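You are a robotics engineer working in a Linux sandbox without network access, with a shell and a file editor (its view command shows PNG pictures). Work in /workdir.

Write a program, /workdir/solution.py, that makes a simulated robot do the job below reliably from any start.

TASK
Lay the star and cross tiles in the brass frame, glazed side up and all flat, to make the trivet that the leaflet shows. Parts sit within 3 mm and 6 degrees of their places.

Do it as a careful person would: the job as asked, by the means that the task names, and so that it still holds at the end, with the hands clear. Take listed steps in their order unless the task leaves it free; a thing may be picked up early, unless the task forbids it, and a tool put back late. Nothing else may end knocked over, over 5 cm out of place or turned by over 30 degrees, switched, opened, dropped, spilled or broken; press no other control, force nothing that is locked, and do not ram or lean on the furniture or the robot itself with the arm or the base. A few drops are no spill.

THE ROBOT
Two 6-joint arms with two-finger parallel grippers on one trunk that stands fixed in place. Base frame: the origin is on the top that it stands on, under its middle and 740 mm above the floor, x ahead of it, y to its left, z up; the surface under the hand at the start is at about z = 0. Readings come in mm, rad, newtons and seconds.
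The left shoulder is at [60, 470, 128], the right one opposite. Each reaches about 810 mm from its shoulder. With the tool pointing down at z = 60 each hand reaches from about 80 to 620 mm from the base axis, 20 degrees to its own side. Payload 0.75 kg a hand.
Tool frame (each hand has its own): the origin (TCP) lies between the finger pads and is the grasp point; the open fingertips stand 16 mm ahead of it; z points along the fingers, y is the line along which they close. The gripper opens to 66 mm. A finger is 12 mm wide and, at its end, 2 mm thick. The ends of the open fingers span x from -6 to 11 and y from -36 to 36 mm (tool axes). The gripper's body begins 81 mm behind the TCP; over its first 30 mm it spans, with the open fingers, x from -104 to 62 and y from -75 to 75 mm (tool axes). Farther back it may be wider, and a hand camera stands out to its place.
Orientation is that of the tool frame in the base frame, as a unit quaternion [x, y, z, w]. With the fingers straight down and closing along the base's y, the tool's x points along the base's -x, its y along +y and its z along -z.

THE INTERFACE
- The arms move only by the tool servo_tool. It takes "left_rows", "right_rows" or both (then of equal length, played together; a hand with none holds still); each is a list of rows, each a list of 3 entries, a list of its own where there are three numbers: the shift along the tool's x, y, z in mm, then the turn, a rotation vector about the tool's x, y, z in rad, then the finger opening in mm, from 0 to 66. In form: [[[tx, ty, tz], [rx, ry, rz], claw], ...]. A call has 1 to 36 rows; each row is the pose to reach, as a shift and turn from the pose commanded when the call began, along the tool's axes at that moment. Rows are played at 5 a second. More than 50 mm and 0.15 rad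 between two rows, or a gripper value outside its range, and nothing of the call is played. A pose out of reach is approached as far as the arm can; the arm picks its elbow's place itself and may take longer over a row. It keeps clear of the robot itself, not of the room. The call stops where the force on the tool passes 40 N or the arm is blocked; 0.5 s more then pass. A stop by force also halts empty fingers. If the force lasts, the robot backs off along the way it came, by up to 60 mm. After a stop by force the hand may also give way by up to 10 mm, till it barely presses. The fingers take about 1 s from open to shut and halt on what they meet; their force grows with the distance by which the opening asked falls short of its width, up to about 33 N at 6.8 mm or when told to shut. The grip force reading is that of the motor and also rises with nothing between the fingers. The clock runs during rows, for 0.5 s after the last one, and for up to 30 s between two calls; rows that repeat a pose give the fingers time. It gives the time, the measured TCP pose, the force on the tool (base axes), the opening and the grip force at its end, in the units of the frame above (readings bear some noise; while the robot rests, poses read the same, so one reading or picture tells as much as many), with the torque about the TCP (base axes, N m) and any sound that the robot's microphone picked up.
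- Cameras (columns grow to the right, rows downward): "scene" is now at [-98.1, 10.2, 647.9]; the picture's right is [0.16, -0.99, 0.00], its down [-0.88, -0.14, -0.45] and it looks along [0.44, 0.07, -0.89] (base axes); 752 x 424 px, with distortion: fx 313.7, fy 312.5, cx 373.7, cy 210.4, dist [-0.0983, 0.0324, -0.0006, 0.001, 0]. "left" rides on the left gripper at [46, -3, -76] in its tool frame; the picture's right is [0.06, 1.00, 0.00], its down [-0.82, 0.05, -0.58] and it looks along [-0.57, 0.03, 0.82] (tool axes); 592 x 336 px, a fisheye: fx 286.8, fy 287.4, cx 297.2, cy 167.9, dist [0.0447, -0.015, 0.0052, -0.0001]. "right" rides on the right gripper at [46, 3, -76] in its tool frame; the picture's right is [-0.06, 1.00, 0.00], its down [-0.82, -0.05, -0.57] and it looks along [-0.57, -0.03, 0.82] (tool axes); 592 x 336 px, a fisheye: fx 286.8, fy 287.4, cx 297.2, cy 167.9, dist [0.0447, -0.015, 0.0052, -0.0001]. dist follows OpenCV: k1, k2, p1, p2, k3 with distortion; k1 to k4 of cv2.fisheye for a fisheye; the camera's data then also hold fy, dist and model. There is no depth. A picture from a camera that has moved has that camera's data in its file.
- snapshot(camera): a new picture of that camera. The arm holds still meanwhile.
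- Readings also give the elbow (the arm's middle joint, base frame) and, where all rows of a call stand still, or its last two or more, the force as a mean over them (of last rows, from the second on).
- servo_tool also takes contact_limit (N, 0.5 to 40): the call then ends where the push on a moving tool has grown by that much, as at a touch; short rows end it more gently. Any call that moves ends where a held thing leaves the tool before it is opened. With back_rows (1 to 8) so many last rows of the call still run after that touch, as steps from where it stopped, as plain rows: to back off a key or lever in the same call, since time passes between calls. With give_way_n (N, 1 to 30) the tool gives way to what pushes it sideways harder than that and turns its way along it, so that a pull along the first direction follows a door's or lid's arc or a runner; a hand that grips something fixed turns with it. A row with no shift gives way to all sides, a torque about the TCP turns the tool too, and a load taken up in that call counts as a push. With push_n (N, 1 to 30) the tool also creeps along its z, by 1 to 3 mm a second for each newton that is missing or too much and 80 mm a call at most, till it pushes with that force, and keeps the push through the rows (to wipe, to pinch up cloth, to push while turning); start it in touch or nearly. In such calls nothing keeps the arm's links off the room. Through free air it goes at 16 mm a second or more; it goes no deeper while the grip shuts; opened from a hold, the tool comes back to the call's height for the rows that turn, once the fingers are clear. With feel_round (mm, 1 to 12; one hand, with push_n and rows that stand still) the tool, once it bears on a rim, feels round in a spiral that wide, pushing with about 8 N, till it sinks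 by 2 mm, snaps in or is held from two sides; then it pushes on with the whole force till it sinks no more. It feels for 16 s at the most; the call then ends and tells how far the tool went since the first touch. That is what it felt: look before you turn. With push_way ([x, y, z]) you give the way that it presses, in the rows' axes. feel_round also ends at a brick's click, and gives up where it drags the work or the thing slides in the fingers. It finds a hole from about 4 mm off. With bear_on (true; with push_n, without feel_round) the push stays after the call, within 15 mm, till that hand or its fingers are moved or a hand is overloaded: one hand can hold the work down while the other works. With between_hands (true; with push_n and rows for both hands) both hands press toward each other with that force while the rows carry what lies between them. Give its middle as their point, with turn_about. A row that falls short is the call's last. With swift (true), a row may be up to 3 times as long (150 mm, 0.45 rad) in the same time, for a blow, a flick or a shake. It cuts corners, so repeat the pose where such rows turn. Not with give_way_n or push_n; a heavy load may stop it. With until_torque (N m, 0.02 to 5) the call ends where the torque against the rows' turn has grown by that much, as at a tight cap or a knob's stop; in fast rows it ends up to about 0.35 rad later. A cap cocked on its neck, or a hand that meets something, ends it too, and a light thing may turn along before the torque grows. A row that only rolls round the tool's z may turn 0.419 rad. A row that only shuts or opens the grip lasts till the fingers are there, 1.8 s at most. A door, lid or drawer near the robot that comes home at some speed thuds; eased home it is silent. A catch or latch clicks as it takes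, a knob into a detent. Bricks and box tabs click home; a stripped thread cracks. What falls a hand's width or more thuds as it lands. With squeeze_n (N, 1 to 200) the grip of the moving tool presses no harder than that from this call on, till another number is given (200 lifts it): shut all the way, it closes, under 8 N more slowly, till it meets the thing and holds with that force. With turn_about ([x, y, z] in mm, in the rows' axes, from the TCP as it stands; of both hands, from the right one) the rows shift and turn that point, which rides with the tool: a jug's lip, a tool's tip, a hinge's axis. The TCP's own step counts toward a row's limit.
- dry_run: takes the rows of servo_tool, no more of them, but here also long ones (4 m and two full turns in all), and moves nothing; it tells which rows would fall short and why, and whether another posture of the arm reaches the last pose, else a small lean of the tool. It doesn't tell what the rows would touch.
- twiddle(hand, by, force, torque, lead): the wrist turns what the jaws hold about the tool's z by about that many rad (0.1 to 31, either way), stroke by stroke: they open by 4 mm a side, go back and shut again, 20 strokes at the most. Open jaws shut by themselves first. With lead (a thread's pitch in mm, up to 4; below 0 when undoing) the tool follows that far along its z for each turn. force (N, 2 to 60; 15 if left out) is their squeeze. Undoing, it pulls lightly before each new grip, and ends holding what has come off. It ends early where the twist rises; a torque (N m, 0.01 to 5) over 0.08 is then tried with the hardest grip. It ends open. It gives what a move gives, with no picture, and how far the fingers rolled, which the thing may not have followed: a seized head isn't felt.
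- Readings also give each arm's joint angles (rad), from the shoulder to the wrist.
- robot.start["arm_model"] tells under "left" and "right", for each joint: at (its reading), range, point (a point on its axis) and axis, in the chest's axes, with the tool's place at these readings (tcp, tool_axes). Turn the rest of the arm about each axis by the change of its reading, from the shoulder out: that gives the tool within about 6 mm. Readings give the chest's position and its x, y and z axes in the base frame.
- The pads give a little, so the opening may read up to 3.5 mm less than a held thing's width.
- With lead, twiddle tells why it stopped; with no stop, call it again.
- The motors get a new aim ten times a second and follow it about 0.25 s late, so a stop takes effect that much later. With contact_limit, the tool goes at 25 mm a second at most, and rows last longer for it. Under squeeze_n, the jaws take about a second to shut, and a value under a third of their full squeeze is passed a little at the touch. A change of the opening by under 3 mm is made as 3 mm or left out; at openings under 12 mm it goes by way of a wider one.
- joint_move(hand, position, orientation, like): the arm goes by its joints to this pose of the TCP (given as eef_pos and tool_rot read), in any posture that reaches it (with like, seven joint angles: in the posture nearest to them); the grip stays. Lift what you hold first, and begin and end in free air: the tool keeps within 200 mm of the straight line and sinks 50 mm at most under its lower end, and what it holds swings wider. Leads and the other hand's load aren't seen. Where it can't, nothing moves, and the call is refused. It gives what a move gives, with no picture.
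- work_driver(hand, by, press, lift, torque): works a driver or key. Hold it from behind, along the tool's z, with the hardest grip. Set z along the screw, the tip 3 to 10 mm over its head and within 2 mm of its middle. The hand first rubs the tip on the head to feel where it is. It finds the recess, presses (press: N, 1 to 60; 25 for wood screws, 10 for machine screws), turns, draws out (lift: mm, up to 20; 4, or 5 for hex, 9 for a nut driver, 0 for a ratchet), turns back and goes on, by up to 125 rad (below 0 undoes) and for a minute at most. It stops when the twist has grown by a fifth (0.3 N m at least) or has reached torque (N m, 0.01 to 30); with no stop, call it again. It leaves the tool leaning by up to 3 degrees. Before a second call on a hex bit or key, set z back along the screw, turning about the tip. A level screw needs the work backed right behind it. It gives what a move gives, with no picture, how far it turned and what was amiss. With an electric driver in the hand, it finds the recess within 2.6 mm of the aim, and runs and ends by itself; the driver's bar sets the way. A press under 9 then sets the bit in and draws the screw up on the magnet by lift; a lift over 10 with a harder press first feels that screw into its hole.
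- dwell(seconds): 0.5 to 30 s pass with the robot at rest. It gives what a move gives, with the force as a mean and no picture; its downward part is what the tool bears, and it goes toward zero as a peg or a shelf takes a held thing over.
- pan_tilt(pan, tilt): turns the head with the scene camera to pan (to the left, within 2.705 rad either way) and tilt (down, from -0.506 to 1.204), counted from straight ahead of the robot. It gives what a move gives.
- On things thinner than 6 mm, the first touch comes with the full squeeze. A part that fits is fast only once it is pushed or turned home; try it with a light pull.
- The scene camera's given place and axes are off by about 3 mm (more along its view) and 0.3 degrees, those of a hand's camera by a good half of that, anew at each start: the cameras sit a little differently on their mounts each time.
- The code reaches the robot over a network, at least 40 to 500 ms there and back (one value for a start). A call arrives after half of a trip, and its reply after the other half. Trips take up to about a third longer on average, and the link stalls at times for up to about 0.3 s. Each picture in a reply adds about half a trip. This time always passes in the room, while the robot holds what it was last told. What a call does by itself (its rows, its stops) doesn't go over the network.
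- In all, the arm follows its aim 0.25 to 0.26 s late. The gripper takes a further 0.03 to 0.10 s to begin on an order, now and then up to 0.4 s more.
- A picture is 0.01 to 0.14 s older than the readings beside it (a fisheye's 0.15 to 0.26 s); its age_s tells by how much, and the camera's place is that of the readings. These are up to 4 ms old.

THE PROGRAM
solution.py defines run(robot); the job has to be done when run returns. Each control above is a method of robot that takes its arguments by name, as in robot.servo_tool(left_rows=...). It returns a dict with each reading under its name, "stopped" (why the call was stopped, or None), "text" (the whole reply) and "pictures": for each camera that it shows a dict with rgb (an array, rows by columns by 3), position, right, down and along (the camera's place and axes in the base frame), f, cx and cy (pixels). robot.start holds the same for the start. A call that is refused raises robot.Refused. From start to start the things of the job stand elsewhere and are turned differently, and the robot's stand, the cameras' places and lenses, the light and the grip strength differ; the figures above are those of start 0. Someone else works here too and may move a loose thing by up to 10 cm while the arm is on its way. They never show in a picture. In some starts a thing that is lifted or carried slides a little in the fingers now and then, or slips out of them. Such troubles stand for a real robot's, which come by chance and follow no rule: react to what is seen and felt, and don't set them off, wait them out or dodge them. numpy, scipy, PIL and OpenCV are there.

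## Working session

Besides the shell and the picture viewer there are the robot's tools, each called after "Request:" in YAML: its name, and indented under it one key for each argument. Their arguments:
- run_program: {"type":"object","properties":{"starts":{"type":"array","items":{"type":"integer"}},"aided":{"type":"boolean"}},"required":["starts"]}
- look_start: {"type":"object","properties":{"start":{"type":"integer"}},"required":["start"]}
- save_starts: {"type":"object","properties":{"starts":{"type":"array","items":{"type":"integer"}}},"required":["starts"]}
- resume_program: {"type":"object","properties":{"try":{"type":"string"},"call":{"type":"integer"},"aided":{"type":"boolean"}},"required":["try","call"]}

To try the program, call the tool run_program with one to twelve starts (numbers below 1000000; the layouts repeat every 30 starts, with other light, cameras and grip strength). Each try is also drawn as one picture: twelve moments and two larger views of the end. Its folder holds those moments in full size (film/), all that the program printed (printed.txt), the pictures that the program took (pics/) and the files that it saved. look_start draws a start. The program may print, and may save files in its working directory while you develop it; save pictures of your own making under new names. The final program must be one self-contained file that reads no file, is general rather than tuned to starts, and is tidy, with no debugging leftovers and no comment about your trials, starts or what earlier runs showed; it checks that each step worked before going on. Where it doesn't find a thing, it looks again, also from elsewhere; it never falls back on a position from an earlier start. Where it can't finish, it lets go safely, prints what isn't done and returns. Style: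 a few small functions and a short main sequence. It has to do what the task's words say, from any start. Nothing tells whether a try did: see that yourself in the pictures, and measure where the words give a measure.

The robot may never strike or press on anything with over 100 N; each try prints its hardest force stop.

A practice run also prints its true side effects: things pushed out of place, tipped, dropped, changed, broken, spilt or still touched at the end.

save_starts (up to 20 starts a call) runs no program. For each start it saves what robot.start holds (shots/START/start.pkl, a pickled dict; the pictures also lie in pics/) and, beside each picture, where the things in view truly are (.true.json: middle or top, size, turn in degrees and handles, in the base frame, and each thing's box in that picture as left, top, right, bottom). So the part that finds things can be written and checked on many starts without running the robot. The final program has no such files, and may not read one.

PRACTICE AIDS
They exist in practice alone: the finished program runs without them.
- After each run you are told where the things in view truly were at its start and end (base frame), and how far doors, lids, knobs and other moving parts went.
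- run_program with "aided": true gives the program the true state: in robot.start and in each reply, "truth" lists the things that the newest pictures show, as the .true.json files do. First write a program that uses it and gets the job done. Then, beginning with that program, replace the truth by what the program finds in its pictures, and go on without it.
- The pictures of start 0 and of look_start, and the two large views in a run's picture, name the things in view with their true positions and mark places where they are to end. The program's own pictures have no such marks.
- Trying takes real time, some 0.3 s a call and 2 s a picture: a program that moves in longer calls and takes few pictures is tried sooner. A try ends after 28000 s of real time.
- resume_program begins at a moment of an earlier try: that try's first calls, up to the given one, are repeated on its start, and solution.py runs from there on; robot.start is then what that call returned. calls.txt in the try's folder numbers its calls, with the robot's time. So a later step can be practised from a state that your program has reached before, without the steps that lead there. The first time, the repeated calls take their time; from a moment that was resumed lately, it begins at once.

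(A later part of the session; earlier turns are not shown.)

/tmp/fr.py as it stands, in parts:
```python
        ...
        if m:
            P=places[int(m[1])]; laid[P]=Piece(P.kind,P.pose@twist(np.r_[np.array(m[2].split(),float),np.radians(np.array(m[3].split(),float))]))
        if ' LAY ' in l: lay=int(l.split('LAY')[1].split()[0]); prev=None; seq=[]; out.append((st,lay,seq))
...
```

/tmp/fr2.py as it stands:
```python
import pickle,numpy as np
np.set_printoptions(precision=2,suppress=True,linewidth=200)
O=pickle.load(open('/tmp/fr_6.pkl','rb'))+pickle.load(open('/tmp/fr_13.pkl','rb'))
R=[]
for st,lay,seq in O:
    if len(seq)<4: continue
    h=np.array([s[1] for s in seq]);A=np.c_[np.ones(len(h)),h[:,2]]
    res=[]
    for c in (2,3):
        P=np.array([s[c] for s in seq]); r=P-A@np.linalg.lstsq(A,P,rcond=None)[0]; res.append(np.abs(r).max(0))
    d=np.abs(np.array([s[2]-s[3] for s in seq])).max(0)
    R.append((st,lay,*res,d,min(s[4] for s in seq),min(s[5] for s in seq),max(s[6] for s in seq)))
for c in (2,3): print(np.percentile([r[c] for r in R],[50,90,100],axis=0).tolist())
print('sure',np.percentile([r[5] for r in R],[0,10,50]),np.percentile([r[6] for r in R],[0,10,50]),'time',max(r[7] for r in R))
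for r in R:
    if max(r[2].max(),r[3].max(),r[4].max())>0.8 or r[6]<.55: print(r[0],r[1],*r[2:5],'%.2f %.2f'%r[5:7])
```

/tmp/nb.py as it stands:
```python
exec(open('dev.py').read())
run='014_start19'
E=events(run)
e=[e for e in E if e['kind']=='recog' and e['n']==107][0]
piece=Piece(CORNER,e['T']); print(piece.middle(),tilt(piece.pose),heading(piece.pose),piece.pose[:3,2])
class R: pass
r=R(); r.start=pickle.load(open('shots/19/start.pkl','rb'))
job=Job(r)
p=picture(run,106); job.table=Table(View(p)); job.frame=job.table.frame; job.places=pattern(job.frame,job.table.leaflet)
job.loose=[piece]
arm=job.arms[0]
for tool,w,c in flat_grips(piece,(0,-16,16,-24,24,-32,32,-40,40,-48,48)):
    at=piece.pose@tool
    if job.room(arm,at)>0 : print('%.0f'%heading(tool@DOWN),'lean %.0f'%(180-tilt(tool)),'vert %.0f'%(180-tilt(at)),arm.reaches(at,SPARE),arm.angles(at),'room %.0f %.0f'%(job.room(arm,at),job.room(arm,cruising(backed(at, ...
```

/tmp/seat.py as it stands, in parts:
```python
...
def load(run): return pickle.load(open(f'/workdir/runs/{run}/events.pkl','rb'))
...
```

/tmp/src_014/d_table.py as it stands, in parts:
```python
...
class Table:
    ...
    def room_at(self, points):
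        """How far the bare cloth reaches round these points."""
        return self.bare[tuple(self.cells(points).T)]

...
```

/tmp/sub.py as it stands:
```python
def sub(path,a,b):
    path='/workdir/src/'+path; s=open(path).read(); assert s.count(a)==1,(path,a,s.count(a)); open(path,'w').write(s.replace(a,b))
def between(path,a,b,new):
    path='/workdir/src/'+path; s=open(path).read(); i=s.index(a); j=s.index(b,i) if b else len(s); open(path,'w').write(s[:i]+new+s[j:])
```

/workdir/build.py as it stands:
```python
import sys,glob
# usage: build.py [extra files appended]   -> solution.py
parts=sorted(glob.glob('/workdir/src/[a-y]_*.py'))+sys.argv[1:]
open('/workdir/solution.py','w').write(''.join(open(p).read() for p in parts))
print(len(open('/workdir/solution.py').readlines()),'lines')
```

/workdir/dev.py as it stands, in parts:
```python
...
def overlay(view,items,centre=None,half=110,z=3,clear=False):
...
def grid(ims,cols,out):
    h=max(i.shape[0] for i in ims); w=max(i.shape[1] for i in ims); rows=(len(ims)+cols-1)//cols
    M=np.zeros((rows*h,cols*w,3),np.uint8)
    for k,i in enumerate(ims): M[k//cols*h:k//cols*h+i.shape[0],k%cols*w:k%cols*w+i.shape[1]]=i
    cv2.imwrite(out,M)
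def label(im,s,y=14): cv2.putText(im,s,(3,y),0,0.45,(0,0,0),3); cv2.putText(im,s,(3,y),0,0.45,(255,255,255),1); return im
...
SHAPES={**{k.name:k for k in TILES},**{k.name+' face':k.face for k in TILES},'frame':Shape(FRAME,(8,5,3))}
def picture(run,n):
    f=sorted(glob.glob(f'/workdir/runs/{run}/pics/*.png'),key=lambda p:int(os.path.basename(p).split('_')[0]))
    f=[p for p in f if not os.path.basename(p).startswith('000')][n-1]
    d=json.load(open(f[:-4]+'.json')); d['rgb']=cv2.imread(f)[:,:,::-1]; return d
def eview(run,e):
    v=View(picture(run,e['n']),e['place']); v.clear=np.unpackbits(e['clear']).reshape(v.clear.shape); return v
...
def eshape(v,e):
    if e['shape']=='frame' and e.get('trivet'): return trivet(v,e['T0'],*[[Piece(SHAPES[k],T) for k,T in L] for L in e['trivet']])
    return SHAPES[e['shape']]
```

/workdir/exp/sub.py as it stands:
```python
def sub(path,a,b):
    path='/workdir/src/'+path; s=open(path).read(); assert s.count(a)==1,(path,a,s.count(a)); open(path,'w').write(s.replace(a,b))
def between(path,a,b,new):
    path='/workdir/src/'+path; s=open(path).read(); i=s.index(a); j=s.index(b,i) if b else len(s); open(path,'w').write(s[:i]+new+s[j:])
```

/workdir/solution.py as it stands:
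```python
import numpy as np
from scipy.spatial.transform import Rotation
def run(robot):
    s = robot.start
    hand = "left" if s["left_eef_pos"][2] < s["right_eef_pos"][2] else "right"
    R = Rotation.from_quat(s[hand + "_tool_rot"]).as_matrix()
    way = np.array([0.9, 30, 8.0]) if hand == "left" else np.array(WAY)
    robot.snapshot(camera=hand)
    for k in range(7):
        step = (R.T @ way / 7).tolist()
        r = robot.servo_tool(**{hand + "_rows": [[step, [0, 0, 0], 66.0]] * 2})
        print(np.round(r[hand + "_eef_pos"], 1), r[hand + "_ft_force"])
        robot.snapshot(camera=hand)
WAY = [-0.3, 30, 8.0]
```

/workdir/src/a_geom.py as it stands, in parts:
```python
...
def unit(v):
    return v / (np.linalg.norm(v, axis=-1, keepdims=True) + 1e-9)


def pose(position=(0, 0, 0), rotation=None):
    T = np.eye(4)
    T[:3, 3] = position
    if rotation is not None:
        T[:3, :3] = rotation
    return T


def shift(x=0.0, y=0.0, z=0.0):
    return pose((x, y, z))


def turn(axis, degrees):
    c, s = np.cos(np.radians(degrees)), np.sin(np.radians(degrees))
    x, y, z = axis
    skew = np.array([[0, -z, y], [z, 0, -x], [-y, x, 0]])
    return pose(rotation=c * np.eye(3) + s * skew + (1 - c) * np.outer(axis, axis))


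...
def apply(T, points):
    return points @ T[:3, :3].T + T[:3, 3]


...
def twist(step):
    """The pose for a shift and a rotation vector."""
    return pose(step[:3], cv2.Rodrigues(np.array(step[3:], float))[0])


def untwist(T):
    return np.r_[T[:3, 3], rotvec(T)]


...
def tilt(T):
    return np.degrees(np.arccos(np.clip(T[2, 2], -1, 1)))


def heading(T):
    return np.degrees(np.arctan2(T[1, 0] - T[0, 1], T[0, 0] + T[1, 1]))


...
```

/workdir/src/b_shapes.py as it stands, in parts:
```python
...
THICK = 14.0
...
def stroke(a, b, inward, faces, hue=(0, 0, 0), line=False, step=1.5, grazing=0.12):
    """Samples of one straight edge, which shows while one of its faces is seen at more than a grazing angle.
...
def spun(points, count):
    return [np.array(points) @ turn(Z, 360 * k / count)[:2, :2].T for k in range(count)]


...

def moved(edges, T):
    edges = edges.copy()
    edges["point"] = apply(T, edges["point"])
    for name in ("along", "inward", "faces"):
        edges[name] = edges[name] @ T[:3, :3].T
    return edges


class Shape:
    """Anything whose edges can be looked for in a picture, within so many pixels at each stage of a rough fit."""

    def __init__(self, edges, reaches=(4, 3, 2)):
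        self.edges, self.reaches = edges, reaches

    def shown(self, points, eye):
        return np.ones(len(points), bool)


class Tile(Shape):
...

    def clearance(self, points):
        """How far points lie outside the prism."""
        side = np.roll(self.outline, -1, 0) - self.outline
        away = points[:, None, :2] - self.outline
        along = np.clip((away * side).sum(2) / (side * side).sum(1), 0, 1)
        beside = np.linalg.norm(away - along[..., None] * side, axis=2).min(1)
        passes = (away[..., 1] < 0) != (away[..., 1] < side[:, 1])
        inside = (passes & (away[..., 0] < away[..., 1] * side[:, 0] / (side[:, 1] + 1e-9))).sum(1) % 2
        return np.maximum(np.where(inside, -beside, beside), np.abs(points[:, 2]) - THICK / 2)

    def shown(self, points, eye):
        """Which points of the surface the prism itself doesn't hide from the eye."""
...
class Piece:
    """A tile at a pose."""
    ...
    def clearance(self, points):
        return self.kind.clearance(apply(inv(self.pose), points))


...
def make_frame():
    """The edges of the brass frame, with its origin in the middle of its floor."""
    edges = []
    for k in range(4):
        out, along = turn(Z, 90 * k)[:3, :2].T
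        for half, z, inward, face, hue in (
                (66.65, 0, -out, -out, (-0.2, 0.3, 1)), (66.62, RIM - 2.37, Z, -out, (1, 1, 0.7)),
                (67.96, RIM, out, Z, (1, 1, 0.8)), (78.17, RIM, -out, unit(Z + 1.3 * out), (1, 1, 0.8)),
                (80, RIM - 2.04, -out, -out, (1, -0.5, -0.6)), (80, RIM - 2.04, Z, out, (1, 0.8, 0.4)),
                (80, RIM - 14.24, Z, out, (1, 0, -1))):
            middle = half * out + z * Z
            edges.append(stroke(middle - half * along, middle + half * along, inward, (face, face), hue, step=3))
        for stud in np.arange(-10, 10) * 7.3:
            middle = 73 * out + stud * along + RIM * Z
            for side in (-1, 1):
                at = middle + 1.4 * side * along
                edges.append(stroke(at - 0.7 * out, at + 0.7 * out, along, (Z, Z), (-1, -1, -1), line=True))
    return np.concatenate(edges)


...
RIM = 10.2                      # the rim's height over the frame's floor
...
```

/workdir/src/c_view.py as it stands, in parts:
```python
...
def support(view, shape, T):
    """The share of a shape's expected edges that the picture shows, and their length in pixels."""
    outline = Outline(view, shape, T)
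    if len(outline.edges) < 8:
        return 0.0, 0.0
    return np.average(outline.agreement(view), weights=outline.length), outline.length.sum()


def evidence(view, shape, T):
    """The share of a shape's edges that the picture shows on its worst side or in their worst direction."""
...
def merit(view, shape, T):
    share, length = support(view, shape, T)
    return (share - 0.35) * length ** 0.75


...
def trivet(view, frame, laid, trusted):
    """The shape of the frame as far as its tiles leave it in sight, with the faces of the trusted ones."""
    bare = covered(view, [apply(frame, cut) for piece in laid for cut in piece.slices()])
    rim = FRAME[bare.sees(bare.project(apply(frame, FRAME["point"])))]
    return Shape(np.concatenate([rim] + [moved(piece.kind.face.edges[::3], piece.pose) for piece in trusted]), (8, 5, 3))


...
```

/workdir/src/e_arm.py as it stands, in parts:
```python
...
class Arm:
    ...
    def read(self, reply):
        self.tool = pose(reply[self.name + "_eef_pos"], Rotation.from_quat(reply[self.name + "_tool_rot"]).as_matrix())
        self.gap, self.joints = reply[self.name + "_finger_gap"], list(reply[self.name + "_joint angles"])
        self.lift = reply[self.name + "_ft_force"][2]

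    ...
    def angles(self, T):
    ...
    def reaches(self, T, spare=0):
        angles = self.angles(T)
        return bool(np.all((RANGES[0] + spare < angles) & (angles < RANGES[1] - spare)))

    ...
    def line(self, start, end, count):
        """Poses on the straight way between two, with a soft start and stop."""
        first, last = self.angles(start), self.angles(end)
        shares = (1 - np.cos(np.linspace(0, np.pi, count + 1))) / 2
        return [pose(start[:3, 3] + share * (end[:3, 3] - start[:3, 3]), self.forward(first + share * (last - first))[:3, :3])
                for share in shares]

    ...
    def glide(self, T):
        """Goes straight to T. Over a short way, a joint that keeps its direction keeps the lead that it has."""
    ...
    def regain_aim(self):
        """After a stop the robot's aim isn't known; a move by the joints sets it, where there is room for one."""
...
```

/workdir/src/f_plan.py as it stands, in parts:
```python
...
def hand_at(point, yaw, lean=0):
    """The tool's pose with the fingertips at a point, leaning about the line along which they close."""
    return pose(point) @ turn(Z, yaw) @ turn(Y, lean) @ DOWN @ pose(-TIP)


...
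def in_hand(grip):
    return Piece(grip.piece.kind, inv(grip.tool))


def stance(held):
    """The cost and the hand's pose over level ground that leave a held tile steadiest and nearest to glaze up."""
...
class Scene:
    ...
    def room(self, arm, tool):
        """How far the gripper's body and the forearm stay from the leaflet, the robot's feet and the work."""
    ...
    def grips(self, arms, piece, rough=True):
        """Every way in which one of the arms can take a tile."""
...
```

View /workdir/v/a.png

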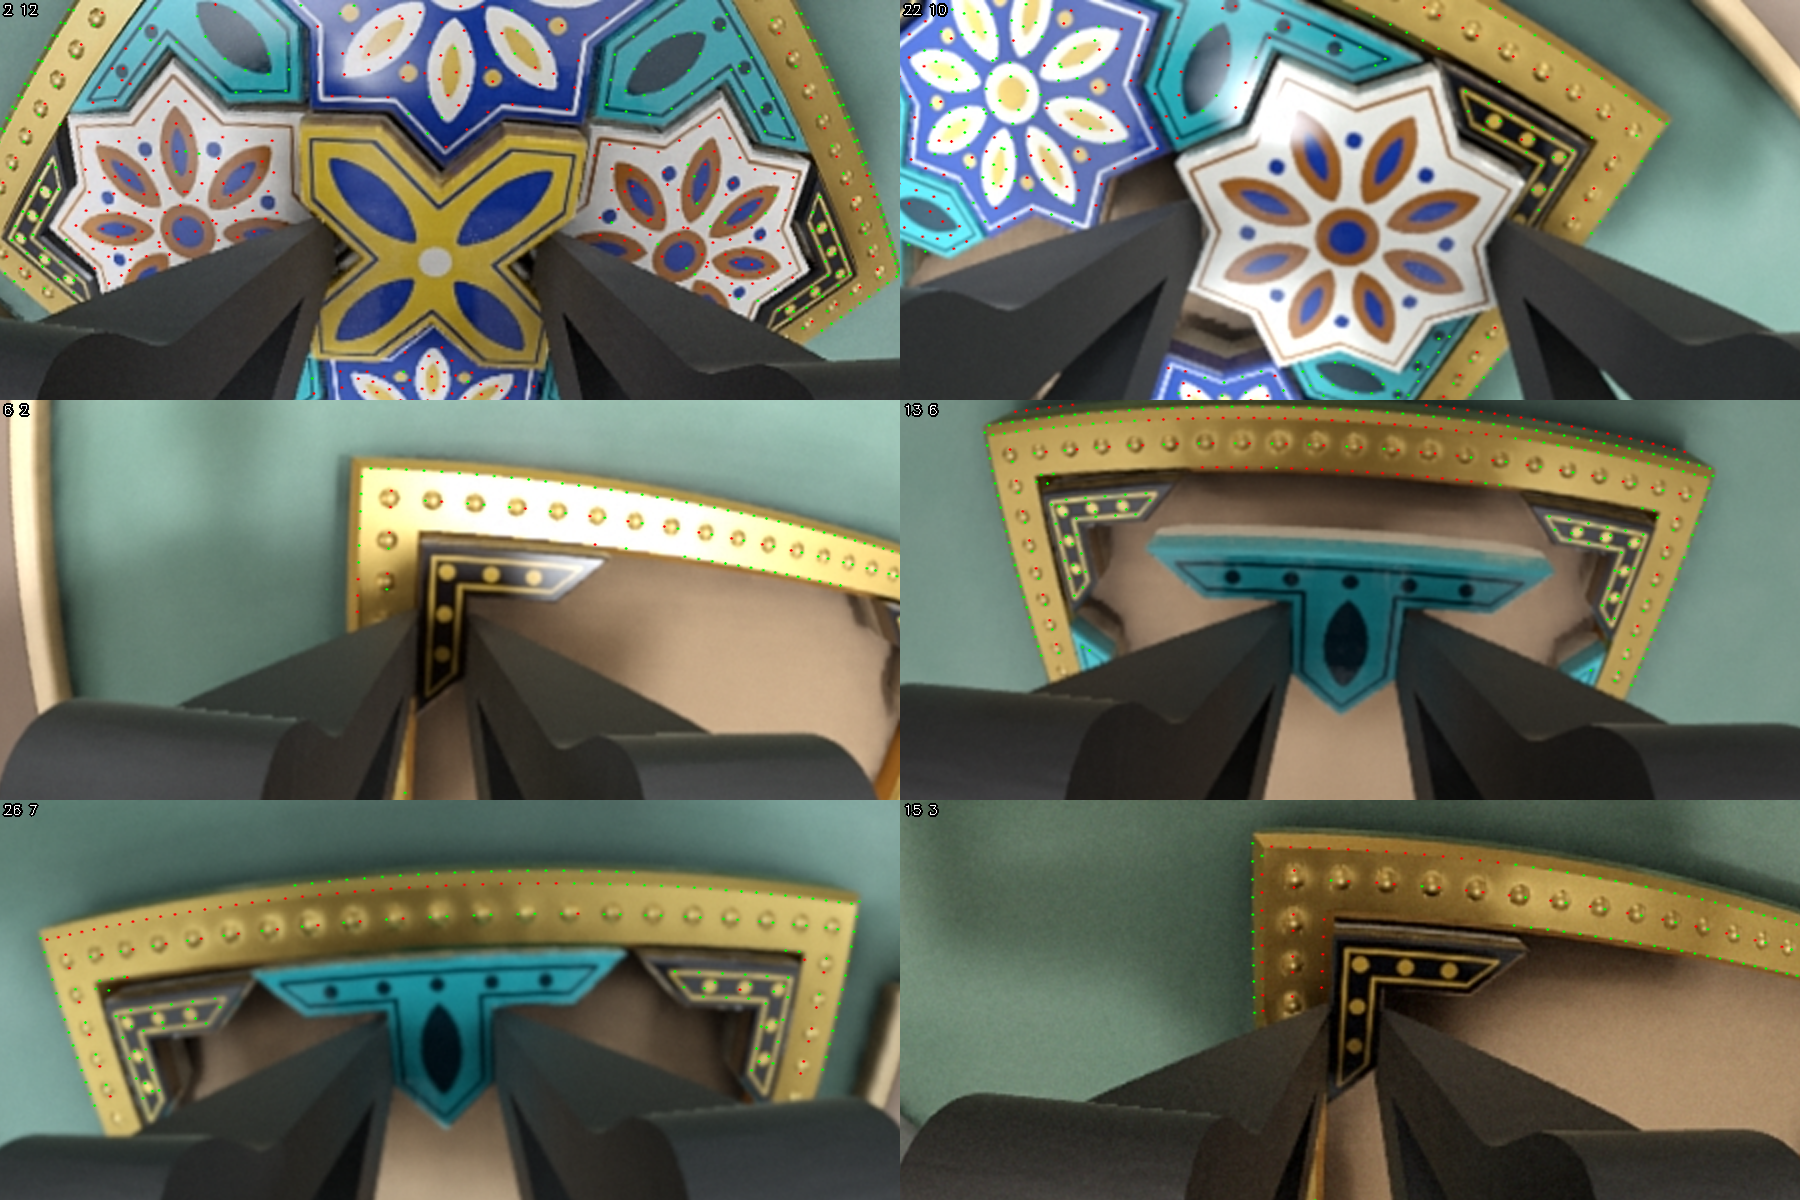

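```bash
cd /workdir && cat > /tmp/e3.py <<'E'
exec(open('/workdir/exp/sub.py').read())
between('b_shapes.py','        for half, z, inward, face, hue in (','        for stud in','''        for half, z, inward, face, grazing, hue in (
                (66.65, 0, -out, -out, 0.12, (-0.2, 0.3, 1)), (66.62, RIM - 2.37, Z, -out, 0.12, (1, 1, 0.7)),
                (67.96, RIM, out, Z, 0.12, (1, 1, 0.8)), (78.17, RIM, -out, unit(Z + 1.3 * out), 0.12, (1, 1, 0.8)),
                (80, RIM - 2.04, -out, -out, -0.1, (1, -0.5, -0.6)), (80, RIM - 2.04, Z, out, 0.1, (1, 0.8, 0.4)),
                (80, RIM - 14.24, Z, out, 0.4, (1, 0, -1))):
            a, b = (half * (out + side * along) + z * Z for side in (-1, 1))
            edges.append(stroke(a, b, inward, (face, face), hue, step=3, grazing=grazing))
''')
s=open('/tmp/fr.py').read()
s=s.replace("""laid[P]=Piece(P.kind,P.pose@twist(np.r_[np.array(m[2].split(),float),np.radians(np.array(m[3].split(),float))]))""","""F=[e for e in E[:k+1] if e['shape']=='frame'][-1]['T']; T=inv(F)@E[k]['T']
            if tilt(T) < 4 and T[2, 3] < THICK / 2 + 2.5:
                eye = apply(inv(F), E[k]['place'][:3, 3]); way = T[:3, 3] + THICK / 2 * Z - eye
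                T = pose(eye + way * (THICK - eye[2]) / way[2] - THICK / 2 * Z) @ turn(Z, heading(T))
            laid[P]=Piece(P.kind,T)""")
open('/tmp/fr.py','w').write(s)
E
python3 /tmp/e3.py; export OMP_NUM_THREADS=1 OPENBLAS_NUM_THREADS=1; (python3 /tmp/fr.py 6 2 4 7 8 & python3 /tmp/fr.py 13 11 15 22 26; wait); python3 /tmp/fr2.py
```

```text
[[0.16253200703540926, 0.1645213902481757, 0.1786353984162039], [0.3908140039660055, 0.3108390213067523, 0.47115025369303687], [7.859580384065453, 6.272667010070691, 1.8387298280409095]]
[[0.14246534390937882, 0.14738152262701631, 0.17877352499980503], [0.32901436086564223, 0.2667307775957454, 0.38270186873688294], [0.6638980427228489, 1.3275206031054267, 1.1512870281478804]]
sure [0.41 0.51 0.69] [0.47 0.58 0.73] time 1.6767432689666748
6 2 [0.62 0.71 0.82] [0.66 0.7  0.83] [0.07 0.09 0.95] 0.67 0.76
6 0 [0.22 0.31 0.44] [0.22 0.22 0.17] [0.13 0.2  0.89] 0.65 0.72
6 5 [7.86 3.66 0.67] [0.5  0.24 0.74] [22.05  3.88  0.88] 0.53 0.82
4 3 [0.32 0.3  0.62] [0.33 0.31 0.63] [0.02 0.29 1.24] 0.56 0.58
4 4 [1.55 6.27 0.69] [0.24 0.27 0.6 ] [1.75 7.22 0.41] 0.52 0.66
7 5 [0.45 0.55 1.84] [0.01 0.09 0.07] [0.85 0.83 3.73] 0.56 0.72
13 2 [0.24 0.24 0.42] [0.23 0.26 0.37] [0.14 0.04 0.97] 0.69 0.71
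13 1 [0.23 0.28 0.52] [0.24 0.26 0.54] [0.03 0.05 0.18] 0.47 0.54
13 6 [0.39 1.55 0.18] [0.23 1.33 0.2 ] [0.23 2.31 0.18] 0.44 0.53
13 4 [0.55 0.08 0.14] [0.18 0.2  0.22] [1.12 0.3  0.18] 0.54 0.54
11 10 [1.24 0.28 0.86] [0.23 0.21 0.45] [1.18 0.17 1.52] 0.69 0.68
15 3 [0.25 0.25 0.33] [0.24 0.25 0.46] [0.08 0.17 0.55] 0.44 0.51
22 1 [0.51 0.29 1.22] [0.5  0.32 1.15] [0.03 0.11 0.26] 0.75 0.75
26 2 [0.38 0.23 0.16] [0.34 0.21 0.19] [0.21 0.11 0.38] 0.48 0.52
26 1 [0.38 0.8  0.83] [0.37 0.8  0.8 ] [0.11 0.03 0.22] 0.63 0.60
26 4 [0.37 0.17 0.19] [0.28 0.14 0.23] [0.57 0.13 0.12] 0.51 0.49
26 7 [1.   0.2  0.32] [0.17 0.2  0.32] [2.06 0.24 0.13] 0.41 0.47
```

```bash
cd /workdir && cat > /tmp/a.py <<'E'
exec(open('dev.py').read())
O=pickle.load(open('/tmp/fr_6.pkl','rb'))+pickle.load(open('/tmp/fr_13.pkl','rb'))
ims=[]
seq=[o for o in O if o[:2]==(13,6)][0][2]
print([(s[3].round(1).tolist(),round(float(s[5]),2)) for s in seq])
bad=[k for k,s in enumerate(seq) if s[3][1]>31.5]
for k in (bad[0]-1,bad[0],bad[0]+2):
    e=seq[k][-1]; v=eview(e['run'],e); sh=eshape(v,e)
    for T in (e['T'],fit(v,sh,seq[bad[0]-1][-1]['T'],(3,2,2),slack=(4,4,3,.07,.07,.1))):
        print(k,T[:3,3],tilt(T),support(v,sh,T),merit(v,sh,T))
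        ims.append(label(overlay(v,[(sh,T)],None,0,2,False)[:330,150:1050],f'{k}'))
grid(ims,2,'v/a.png')
E
python3 /tmp/a.py
```

```text
[([270.7, 30.3, 17.2], 0.8), ([271.2, 30.0, 17.4], 0.59), ([271.5, 30.0, 17.6], 0.53), ([271.0, 30.1, 17.5], 0.62), ([271.8, 32.3, 17.6], 0.56), ([271.1, 30.3, 17.5], 0.58), ([271.5, 32.3, 17.5], 0.57), ([271.2, 30.1, 17.4], 0.6), ([271.4, 30.1, 17.3], 0.56), ([271.4, 30.0, 17.5], 0.58), ([271.4, 32.5, 17.5], 0.56), ([271.2, 29.9, 17.5], 0.54), ([271.7, 32.4, 17.7], 0.56), ([271.2, 30.1, 17.4], 0.6), ([271.5, 30.0, 17.5], 0.55)]
3 [266.2  -26.02  10.48] 1.4054249899670876 (np.float64(0.7158711285580877), np.float64(1892.451872959905)) 104.97763217800403
3 [266.2  -26.02  10.48] 1.4061187994245385 (np.float64(0.7159155094378469), np.float64(1892.4478511464683)) 104.99019882590217
4 [267.04 -23.94  11.26] 1.4004271770755246 (np.float64(0.6177152409345059), np.float64(2034.2591316480086)) 81.09196079974083
4 [266.81 -26.16  10.62] 1.177727954520387 (np.float64(0.6071748390835903), np.float64(2011.4719781369186)) 77.24385978806279
6 [266.86 -23.88  11.22] 1.3503132965579985 (np.float64(0.6351098086824968), np.float64(2027.1140624294371)) 86.13324287405798
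6 [266.74 -26.11  10.58] 1.2718039718444383 (np.float64(0.6308241789686087), np.float64(2013.3423107179756)) 84.40588214318626
```

View /workdir/v/a.png

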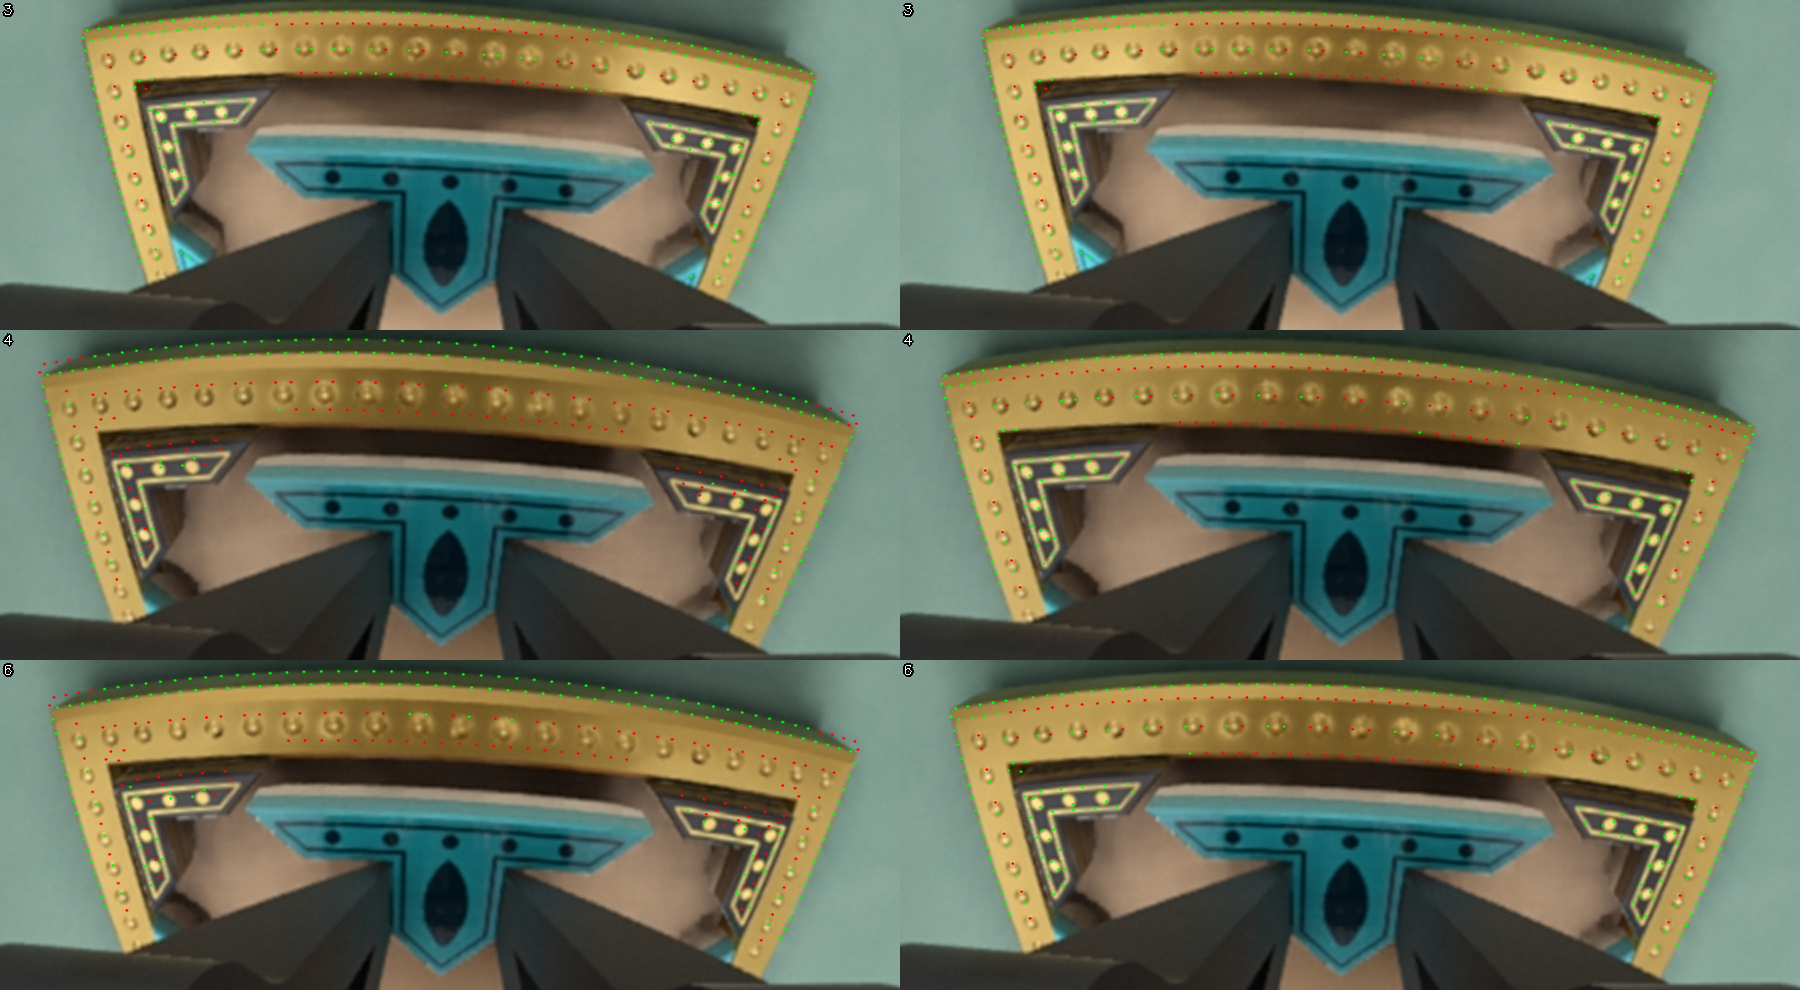

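```bash
cd /workdir && cat > /tmp/fm.py <<'E'
exec(open('/workdir/dev.py').read())
O=pickle.load(open('/tmp/fr_6.pkl','rb'))+pickle.load(open('/tmp/fr_13.pkl','rb'))
cases=[]
for st,lay,seq in O:
    if lay>=9: continue
    for k,s in enumerate(seq[:7]):
        if (st,lay)==(13,6) and s[3][1]>31.5: ref=seq[3][-1]['T']
        elif k not in (2,3): continue
        else: ref=s[-1]['T']
        cases.append((st,lay,k,s[-1],ref,s[3]))
def make(cham=1,inner=0,studs=2,hue80=(1,.8,.4),sw=1):
    edges = []
    for k in range(4):
        out, along = turn(Z, 90 * k)[:3, :2].T
        for half, z, inward, face, grazing, hue,w in (
                (66.65, 0, -out, -out, 0.12, (-0.2, 0.3, 1),1), (66.62, RIM - 2.37, Z, -out, 0.12, (1, 1, 0.7),1),
                (66.62, RIM - 2.37, out, out, -0.12, (1, 1, -0.5),inner),
                (67.96, RIM, out, Z, 0.12, (1, 1, 0.8),cham), (78.17, RIM, -out, unit(Z + 1.3 * out), 0.12, (1, 1, 0.8),cham),
                (80, RIM - 2.04, -out, -out, -0.1, (1, -0.5, -0.6),1), (80, RIM - 2.04, Z, out, 0.1, hue80,1),
                (80, RIM - 14.24, Z, out, 0.4, (1, 0, -1),1)):
            a, b = (half * (out + side * along) + z * Z for side in (-1, 1))
            if w:
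                edges.append(stroke(a, b, inward, (face, face), hue, step=3, grazing=grazing)); edges[-1]['along']*=w
        for stud in np.arange(-10, 10) * 7.3:
            middle = 73 * out + stud * along + RIM * Z
            for u,v in ((along,out),(-along,out),(out,along),(-out,along))[:studs]:
                at = middle + 1.4 * u
                edges.append(stroke(at - 0.7 * v, at + 0.7 * v, u, (Z, Z), (-1, -1, -1), line=True)); edges[-1]['along']*=sw
    return np.concatenate(edges)
V=[eview(c[3]['run'],c[3]) for c in cases]
for spec in sys.argv[1:]:
    kw=eval('dict(%s)'%spec); fw=kw.pop('fw',1); FRAME=make(**kw); res=[]
    for (st,lay,k,e,ref,p),v in zip(cases,V):
        laid=[Piece(SHAPES[n],T) for n,T in e['trivet'][0]]
        sh=trivet(v,ref,laid,laid); n=sum(len(q.kind.face.edges[::3]) for q in laid)
        if n: sh.edges['along'][-n:]*=fw
        sl=(4,4,3,.07,.07,.1); good=fit(v,sh,ref,(3,2,2),slack=sl); q=apply(inv(ref),p)
        alt=[fit(v,sh,shift(*s)@ref,(4,3,2,2),slack=sl) for far in (2.2,4.5,7.3) for s in np.vstack(spun([(far,0)],6))]
        alt=[T for T in alt if np.linalg.norm((apply(T,q)-apply(good,q))[:2])>1.2]
        m=merit(v,sh,good); res.append((1-max([merit(v,sh,T) for T in alt]+[0])/m,(support(v,sh,good)[0]+evidence(v,sh,good))/2,np.linalg.norm(apply(good,q)-p),st,lay))
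    r=np.array(res); o=np.argsort(r[:,0])[:5]
    print(spec,'| margin',np.percentile(r[:,0],[0,3,10,50]),'sure',np.percentile(r[:,1],[0,10,50]),'shift',np.percentile(r[:,2],[50,95,100]),[(int(a),int(b)) for a,b in r[o,3:]],flush=True)
E
export OMP_NUM_THREADS=1 OPENBLAS_NUM_THREADS=1; (python3 /tmp/fm.py "" "fw=3" "fw=3,cham=.4" "fw=3,cham=.4,inner=1" > /tmp/o1 & python3 /tmp/fm.py "fw=3,studs=4" "fw=3,cham=.4,inner=1,studs=4" "fw=3,cham=.4,inner=1,studs=4,hue80=(1,.4,0)" "fw=3,cham=.6,inner=1,studs=4,sw=1.6" > /tmp/o2; wait); cat /tmp/o1 /tmp/o2
```

```text
 | margin [-0.05  0.19  0.25  0.38] sure [0.47 0.59 0.73] shift [0.01 0.04 0.52] [(13, 6), (13, 6), (13, 6), (26, 3), (7, 7)]
fw=3 | margin [0.15 0.22 0.27 0.48] sure [0.48 0.6  0.75] shift [0.01 0.04 0.52] [(26, 3), (26, 5), (15, 3), (4, 3), (13, 6)]
fw=3,cham=.4 | margin [0.14 0.23 0.31 0.52] sure [0.45 0.62 0.74] shift [0.01 0.04 0.52] [(26, 3), (26, 0), (26, 5), (26, 3), (4, 3)]
fw=3,cham=.4,inner=1 | margin [0.08 0.15 0.23 0.48] sure [0.44 0.6  0.7 ] shift [0.02 0.11 0.53] [(15, 3), (26, 0), (7, 3), (4, 3), (13, 0)]
fw=3,studs=4 | margin [0.21 0.29 0.33 0.52] sure [0.47 0.58 0.73] shift [0.04 0.15 0.53] [(26, 3), (8, 2), (13, 6), (26, 3), (8, 2)]
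fw=3,cham=.4,inner=1,studs=4 | margin [0.2  0.25 0.31 0.58] sure [0.44 0.58 0.68] shift [0.05 0.15 0.54] [(4, 3), (13, 0), (13, 4), (4, 3), (8, 3)]
fw=3,cham=.4,inner=1,studs=4,hue80=(1,.4,0) | margin [0.2  0.25 0.31 0.57] sure [0.45 0.58 0.69] shift [0.05 0.13 0.54] [(4, 3), (13, 0), (4, 3), (8, 3), (13, 4)]
fw=3,cham=.6,inner=1,studs=4,sw=1.6 | margin [0.26 0.32 0.37 0.58] sure [0.45 0.57 0.67] shift [0.05 0.15 0.54] [(13, 0), (4, 3), (13, 4), (26, 3), (8, 3)]
```

```bash
cd /workdir && export OMP_NUM_THREADS=1 OPENBLAS_NUM_THREADS=1; python3 /tmp/fm.py "fw=3,studs=4,sw=1.55"; cat > /tmp/e4.py <<'E'
exec(open('/workdir/exp/sub.py').read())
between('b_shapes.py','''        for stud in np.arange(-10, 10)''','''    return np.concatenate(edges)''','''        for stud, (side, across) in itertools.product(range(-10, 10), ((along, out), (-along, out), (out, along), (-out, along))):
            at = 73 * out + 7.3 * stud * along + RIM * Z + 1.4 * side
            edges.append(stroke(at - 1.1 * across, at + 1.1 * across, side, (Z, Z), (-1, -1, -1), line=True))
''')
sub('b_shapes.py','''        for stud, (side, across) in itertools.product(range(-10, 10), ((along, out), (-along, out), (out, along), (-out, along))):
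            at = 73 * out + 7.3 * stud * along + RIM * Z + 1.4 * side
''','''        for stud, side in itertools.product(range(-10, 10), (X, Y, -X, -Y)):
            at, across = 73 * out + 7.3 * stud * along + RIM * Z + 1.4 * side, np.cross(side, Z)
''')
between('b_shapes.py','def moved(edges, T):','class Shape:','')
sub('b_shapes.py','''    def clearance(self, points):
        return self.kind.clearance(apply(inv(self.pose), points))
''','''    def clearance(self, points):
        return self.kind.clearance(apply(inv(self.pose), points))

    def marks(self):
        """The edges that are painted on it, in fewer and longer samples."""
        edges = self.kind.face.edges[::3].copy()
        edges["point"] = apply(self.pose, edges["point"])
        for name, scale in (("along", 3), ("inward", 1), ("faces", 1)):
            edges[name] = scale * edges[name] @ self.pose[:3, :3].T
        return edges
''')
sub('c_view.py','[moved(piece.kind.face.edges[::3], piece.pose) for piece in trusted]','[piece.marks() for piece in trusted]')
E
python3 /tmp/e4.py; (python3 /tmp/fr.py 6 2 4 7 8 & python3 /tmp/fr.py 13 11 15 22 26; wait); python3 /tmp/fr2.py; sed -i 's/flat_grips(piece,(0,-16,16,-24,24,-32,32,-40,40,-48,48))/grips_for(piece,True)/; s/job.room(arm,at)>0/job.room(arm,at)>12/' /tmp/nb.py; cat >> /tmp/nb.py <<'E'
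t=time.time(); G=sorted(job.grips(job.arms,piece),key=lambda g:g.cost); print(time.time()-t)
for g in G[:6]:
    at=piece.pose@g.tool; print('%.1f'%g.cost,g.opening,'room %.0f'%job.room(arm,at),tip(at),'vert %.0f'%(180-tilt(at)),'tool y in tile',g.tool[:3,1],'stance',stance(in_hand(g))[0])
E
python3 /tmp/nb.py | tail -7
```

```text
fw=3,studs=4,sw=1.55 | margin [0.24 0.33 0.38 0.55] sure [0.47 0.57 0.72] shift [0.04 0.15 0.53] [(26, 3), (8, 2), (26, 3), (8, 1), (2, 2)]
[[0.16253200703540926, 0.1645213902481757, 0.1786353984162039], [0.3908140039660055, 0.3108390213067523, 0.47115025369303687], [7.859580384065453, 6.272667010070691, 1.8387298280409095]]
[[0.1414566504700332, 0.14527585981469282, 0.18273198518216383], [0.33398081671992375, 0.268671654207291, 0.38235567611249127], [0.6666329303154725, 0.7906245455223022, 1.1537997248973646]]
sure [0.41 0.51 0.69] [0.46 0.56 0.71] time 1.8478305339813232
6 3 [0.3  0.4  0.58] [0.39 0.22 0.5 ] [0.11 0.23 0.78] 0.49 0.50
6 2 [0.62 0.71 0.82] [0.67 0.69 0.89] [0.06 0.23 1.26] 0.67 0.72
6 0 [0.22 0.31 0.44] [0.2  0.21 0.34] [0.1  0.22 0.87] 0.65 0.70
6 6 [0.29 0.33 0.24] [0.34 0.26 0.2 ] [0.35 0.18 0.24] 0.46 0.55
6 5 [7.86 3.66 0.67] [0.5  0.23 0.73] [22.05  3.87  0.87] 0.53 0.78
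2 3 [0.14 0.07 0.1 ] [0.17 0.08 0.33] [0.04 0.24 0.66] 0.53 0.54
4 3 [0.32 0.3  0.62] [0.34 0.3  0.69] [0.05 0.19 0.45] 0.56 0.54
4 4 [1.55 6.27 0.69] [0.24 0.27 0.58] [1.73 7.22 0.46] 0.52 0.71
7 5 [0.45 0.55 1.84] [0.02 0.09 0.05] [0.85 0.84 3.76] 0.56 0.75
13 2 [0.24 0.24 0.42] [0.23 0.27 0.33] [0.1  0.1  0.86] 0.69 0.70
13 1 [0.23 0.28 0.52] [0.23 0.26 0.54] [0.03 0.04 0.16] 0.47 0.53
13 6 [0.39 1.55 0.18] [0.23 0.21 0.2 ] [0.3  2.27 0.27] 0.44 0.52
13 4 [0.55 0.08 0.14] [0.17 0.18 0.22] [1.14 0.32 0.14] 0.54 0.57
11 10 [1.24 0.28 0.86] [0.24 0.22 0.44] [1.15 0.16 1.56] 0.69 0.72
15 3 [0.25 0.25 0.33] [0.24 0.27 0.52] [0.07 0.2  0.47] 0.44 0.50
22 1 [0.51 0.29 1.22] [0.51 0.32 1.15] [0.02 0.15 0.23] 0.75 0.73
26 2 [0.38 0.23 0.16] [0.31 0.19 0.25] [0.23 0.27 0.38] 0.48 0.49
26 1 [0.38 0.8  0.83] [0.38 0.79 0.81] [0.12 0.04 0.29] 0.63 0.58
26 4 [0.37 0.17 0.19] [0.26 0.14 0.21] [0.58 0.11 0.16] 0.51 0.46
26 7 [1.   0.2  0.32] [0.17 0.2  0.33] [2.04 0.24 0.11] 0.41 0.48
[192.52 428.47   3.21] 33.86654931547249 128.81214828894497 [-0.56 -0.04  0.83]
0.10320782661437988
```

```bash
cd /workdir && cat > /tmp/nb2.py <<'E'
exec(open('/tmp/nb.py').read().split('for tool,w,c')[0])
def parts(tool):
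    elbow, wrist = arm.elbow(arm.angles(tool))[:3, 3], apply(tool, -HAND * Z)
    wards=apply(tool, WARDS[:, :3]); body=apply(tool,BODY[:,:3])
    foot = np.hypot(np.linalg.norm((wards - arm.shoulder)[:, :2], axis=1), np.maximum(0, wards[:, 2] - 45))
    work = body[:, 2] - np.where(job.table.room_at(body) > 20, 0, 22)
    return (foot-WARDS[:,3]).round(),(work-BODY[:,3]).min().round()
L=[]
for (x,y,yaw,w,c) in HOLDS[CORNER]:
  for lean in range(-48,49,8):
    for roll in (0,-12,12,-24,24,-36,36):
        at=piece.pose@shift(x,y)@turn(Z,yaw)@shift(z=4.5)@turn(X,roll)@hand_at((0,0,0),0,lean)@shift(z=2.5+abs(roll)/12)
        L.append((job.room(arm,at),yaw,lean,roll,at))
for r,yaw,lean,roll,at in sorted(L,key=lambda l:-l[0])[:14]:
    print('%.0f'%r,yaw,lean,roll,'vert %.0f'%(180-tilt(at)),arm.reaches(at,SPARE),arm.reaches(at),arm.angles(at),*parts(at),tip(at))
E
python3 /tmp/nb2.py
```

```text
[192.52 428.47   3.21] 33.86654931547249 128.81214828894497 [-0.56 -0.04  0.83]
12 0 -48 36 vert 30 True True [-0.48 -0.04  2.51  0.18  1.18 -2.68] [  1.  49. 118.  -0.] 31.0 [194.39 438.69   6.81]
11 0 -48 24 vert 30 False True [-0.6  -0.08  2.56  0.26  1.15 -2.98] [  0.  42. 111.  -1.] 39.0 [195.26 438.67   7.66]
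10 180 48 -24 vert 30 True True [-0.6  -0.06  2.54  0.26  1.14  0.16] [41. -2. 78.  3.] 11.0 [194.78 439.38   7.38]
10 0 -48 12 vert 33 False True [-0.73 -0.09  2.58  0.35  1.15  2.99] [  0.  35. 106.  -2.] 34.0 [195.87 438.52   8.62]
8 0 -40 36 vert 22 True True [-0.41 -0.15  2.57  0.14  1.09 -2.6 ] [ -4.  44. 108.  -1.] 44.0 [194.73 438.08   6.48]
7 180 48 -36 vert 30 True True [-0.49 -0.02  2.5   0.17  1.17  0.45] [48. -0. 90.  3.] 7.0 [193.92 439.39   6.53]
6 0 -40 0 vert 33 True True [-0.9  -0.17  2.68  0.47  1.09  2.65] [-6. 21. 87. -5.] 35.0 [196.5  438.02   9.47]
6 0 -48 0 vert 38 True True [-0.86 -0.05  2.6   0.43  1.17  2.68] [  3.  28. 101.  -3.] 6.0 [196.24 438.21   9.59]
6 0 -40 -12 vert 41 True True [-1.05 -0.06  2.68  0.54  1.14  2.32] [-3. 13. 82. -6.] 14.0 [196.91 438.9    8.93]
6 180 40 -36 vert 22 True True [-0.42 -0.13  2.56  0.13  1.08  0.53] [43. -6. 79.  2.] 26.0 [194.25 438.78   6.2 ]
5 0 -40 24 vert 22 False True [-0.55 -0.21  2.63  0.24  1.06 -2.92] [ -7.  37. 100.  -3.] 48.0 [195.61 438.22   7.39]
5 0 -40 12 vert 26 False False [-0.73 -0.21  2.66  0.36  1.06  3.01] [-7. 29. 93. -4.] 47.0 [196.2  438.22   8.42]
3 180 40 -24 vert 22 True True [-0.56 -0.18  2.61  0.24  1.05  0.21] [36. -9. 65.  2.] 30.0 [195.13 438.93   7.11]
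3 180 40 -12 vert 26 True True [-0.73 -0.19  2.65  0.37  1.05 -0.14] [28. -9. 53.  1.] 16.0 [195.72 438.92   8.14]
```

```bash
cd /workdir && python3 - <<'E'
exec(open('dev.py').read())
a=cv2.imread('runs/014_start19/film/05_'+[f for f in os.listdir('runs/014_start19/film') if f.startswith('05_')][0][3:]); print(a.shape)
b=picture('014_start19',106)['rgb'][:,:,::-1]; c=picture('014_start19',107)['rgb'][:,:,::-1]
grid([a,cv2.resize(b[150:424,0:376],None,fx=2,fy=2),c.copy()],2,'v/a.png')
E
```

```text
(400, 640, 3)
```

View /workdir/v/a.png

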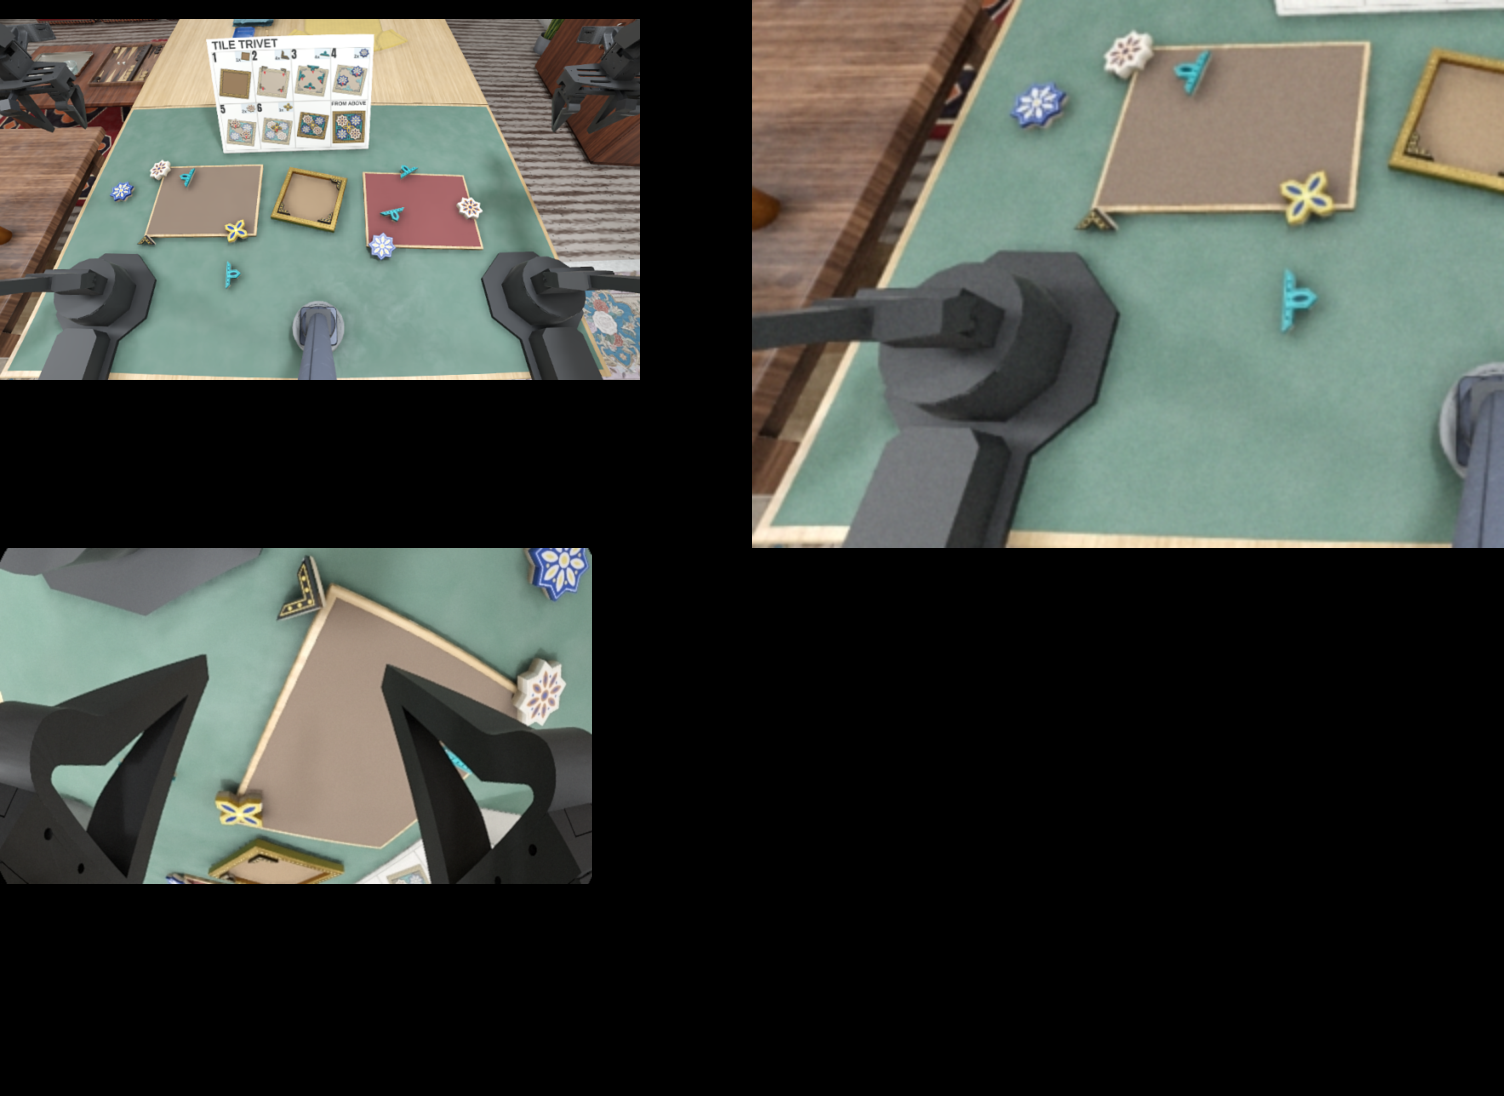

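```bash
cd /workdir && cat > exp/selfclear2.py <<'E'


import pickle
def run(robot):
    arms=[Arm(robot,"left"),Arm(robot,"right")]
    for a in arms:
        a.regain_aim(); a.glide(a.home)
    out=[]
    rng=np.random.default_rng(int(abs(robot.start["left_eef_pos"][0]*10+robot.start["right_eef_pos"][1]*10)))
    def rows(a,poses,op): return {a.name+"_rows":[[untwist(inv(a.aim)@P)[:3].tolist(),untwist(inv(a.aim)@P)[3:].tolist(),op] for P in poses]}
    for k in range(520):
        a=arms[k%2]; s=1 if a.name=="left" else -1
        az=rng.uniform(-85,15)*s; op=float(rng.choice([23,23,66])); z=rng.choice([8,8,8,25,80])
        R=turn(Z,az)@turn(Y,-rng.uniform(-15,40))@turn(X,rng.uniform(-22,22))@turn(Z,rng.uniform(-160,160))@hand_at((0,0,0),0)
        way=turn(Z,az)[:3,0]
        poses=[pose(a.shoulder*(1,1,0)+r*way+z*Z)@R for r in np.arange(250,90,-6)]
        if not a.reaches(poses[0]): continue
        poses=a.line(a.aim,poses[0],6)[1:-1]+poses
        try: rep=robot.dry_run(**rows(a,poses,op)); txt=rep["text"]
        except robot.Refused as e: txt="REFUSED "+str(e)
        out.append((a.name,poses,op,txt))
    pickle.dump(out,open("dry.pkl","wb"))
    print(list(rep))
E
python3 build.py exp/selfclear2.py
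```

```text
1509 lines
```

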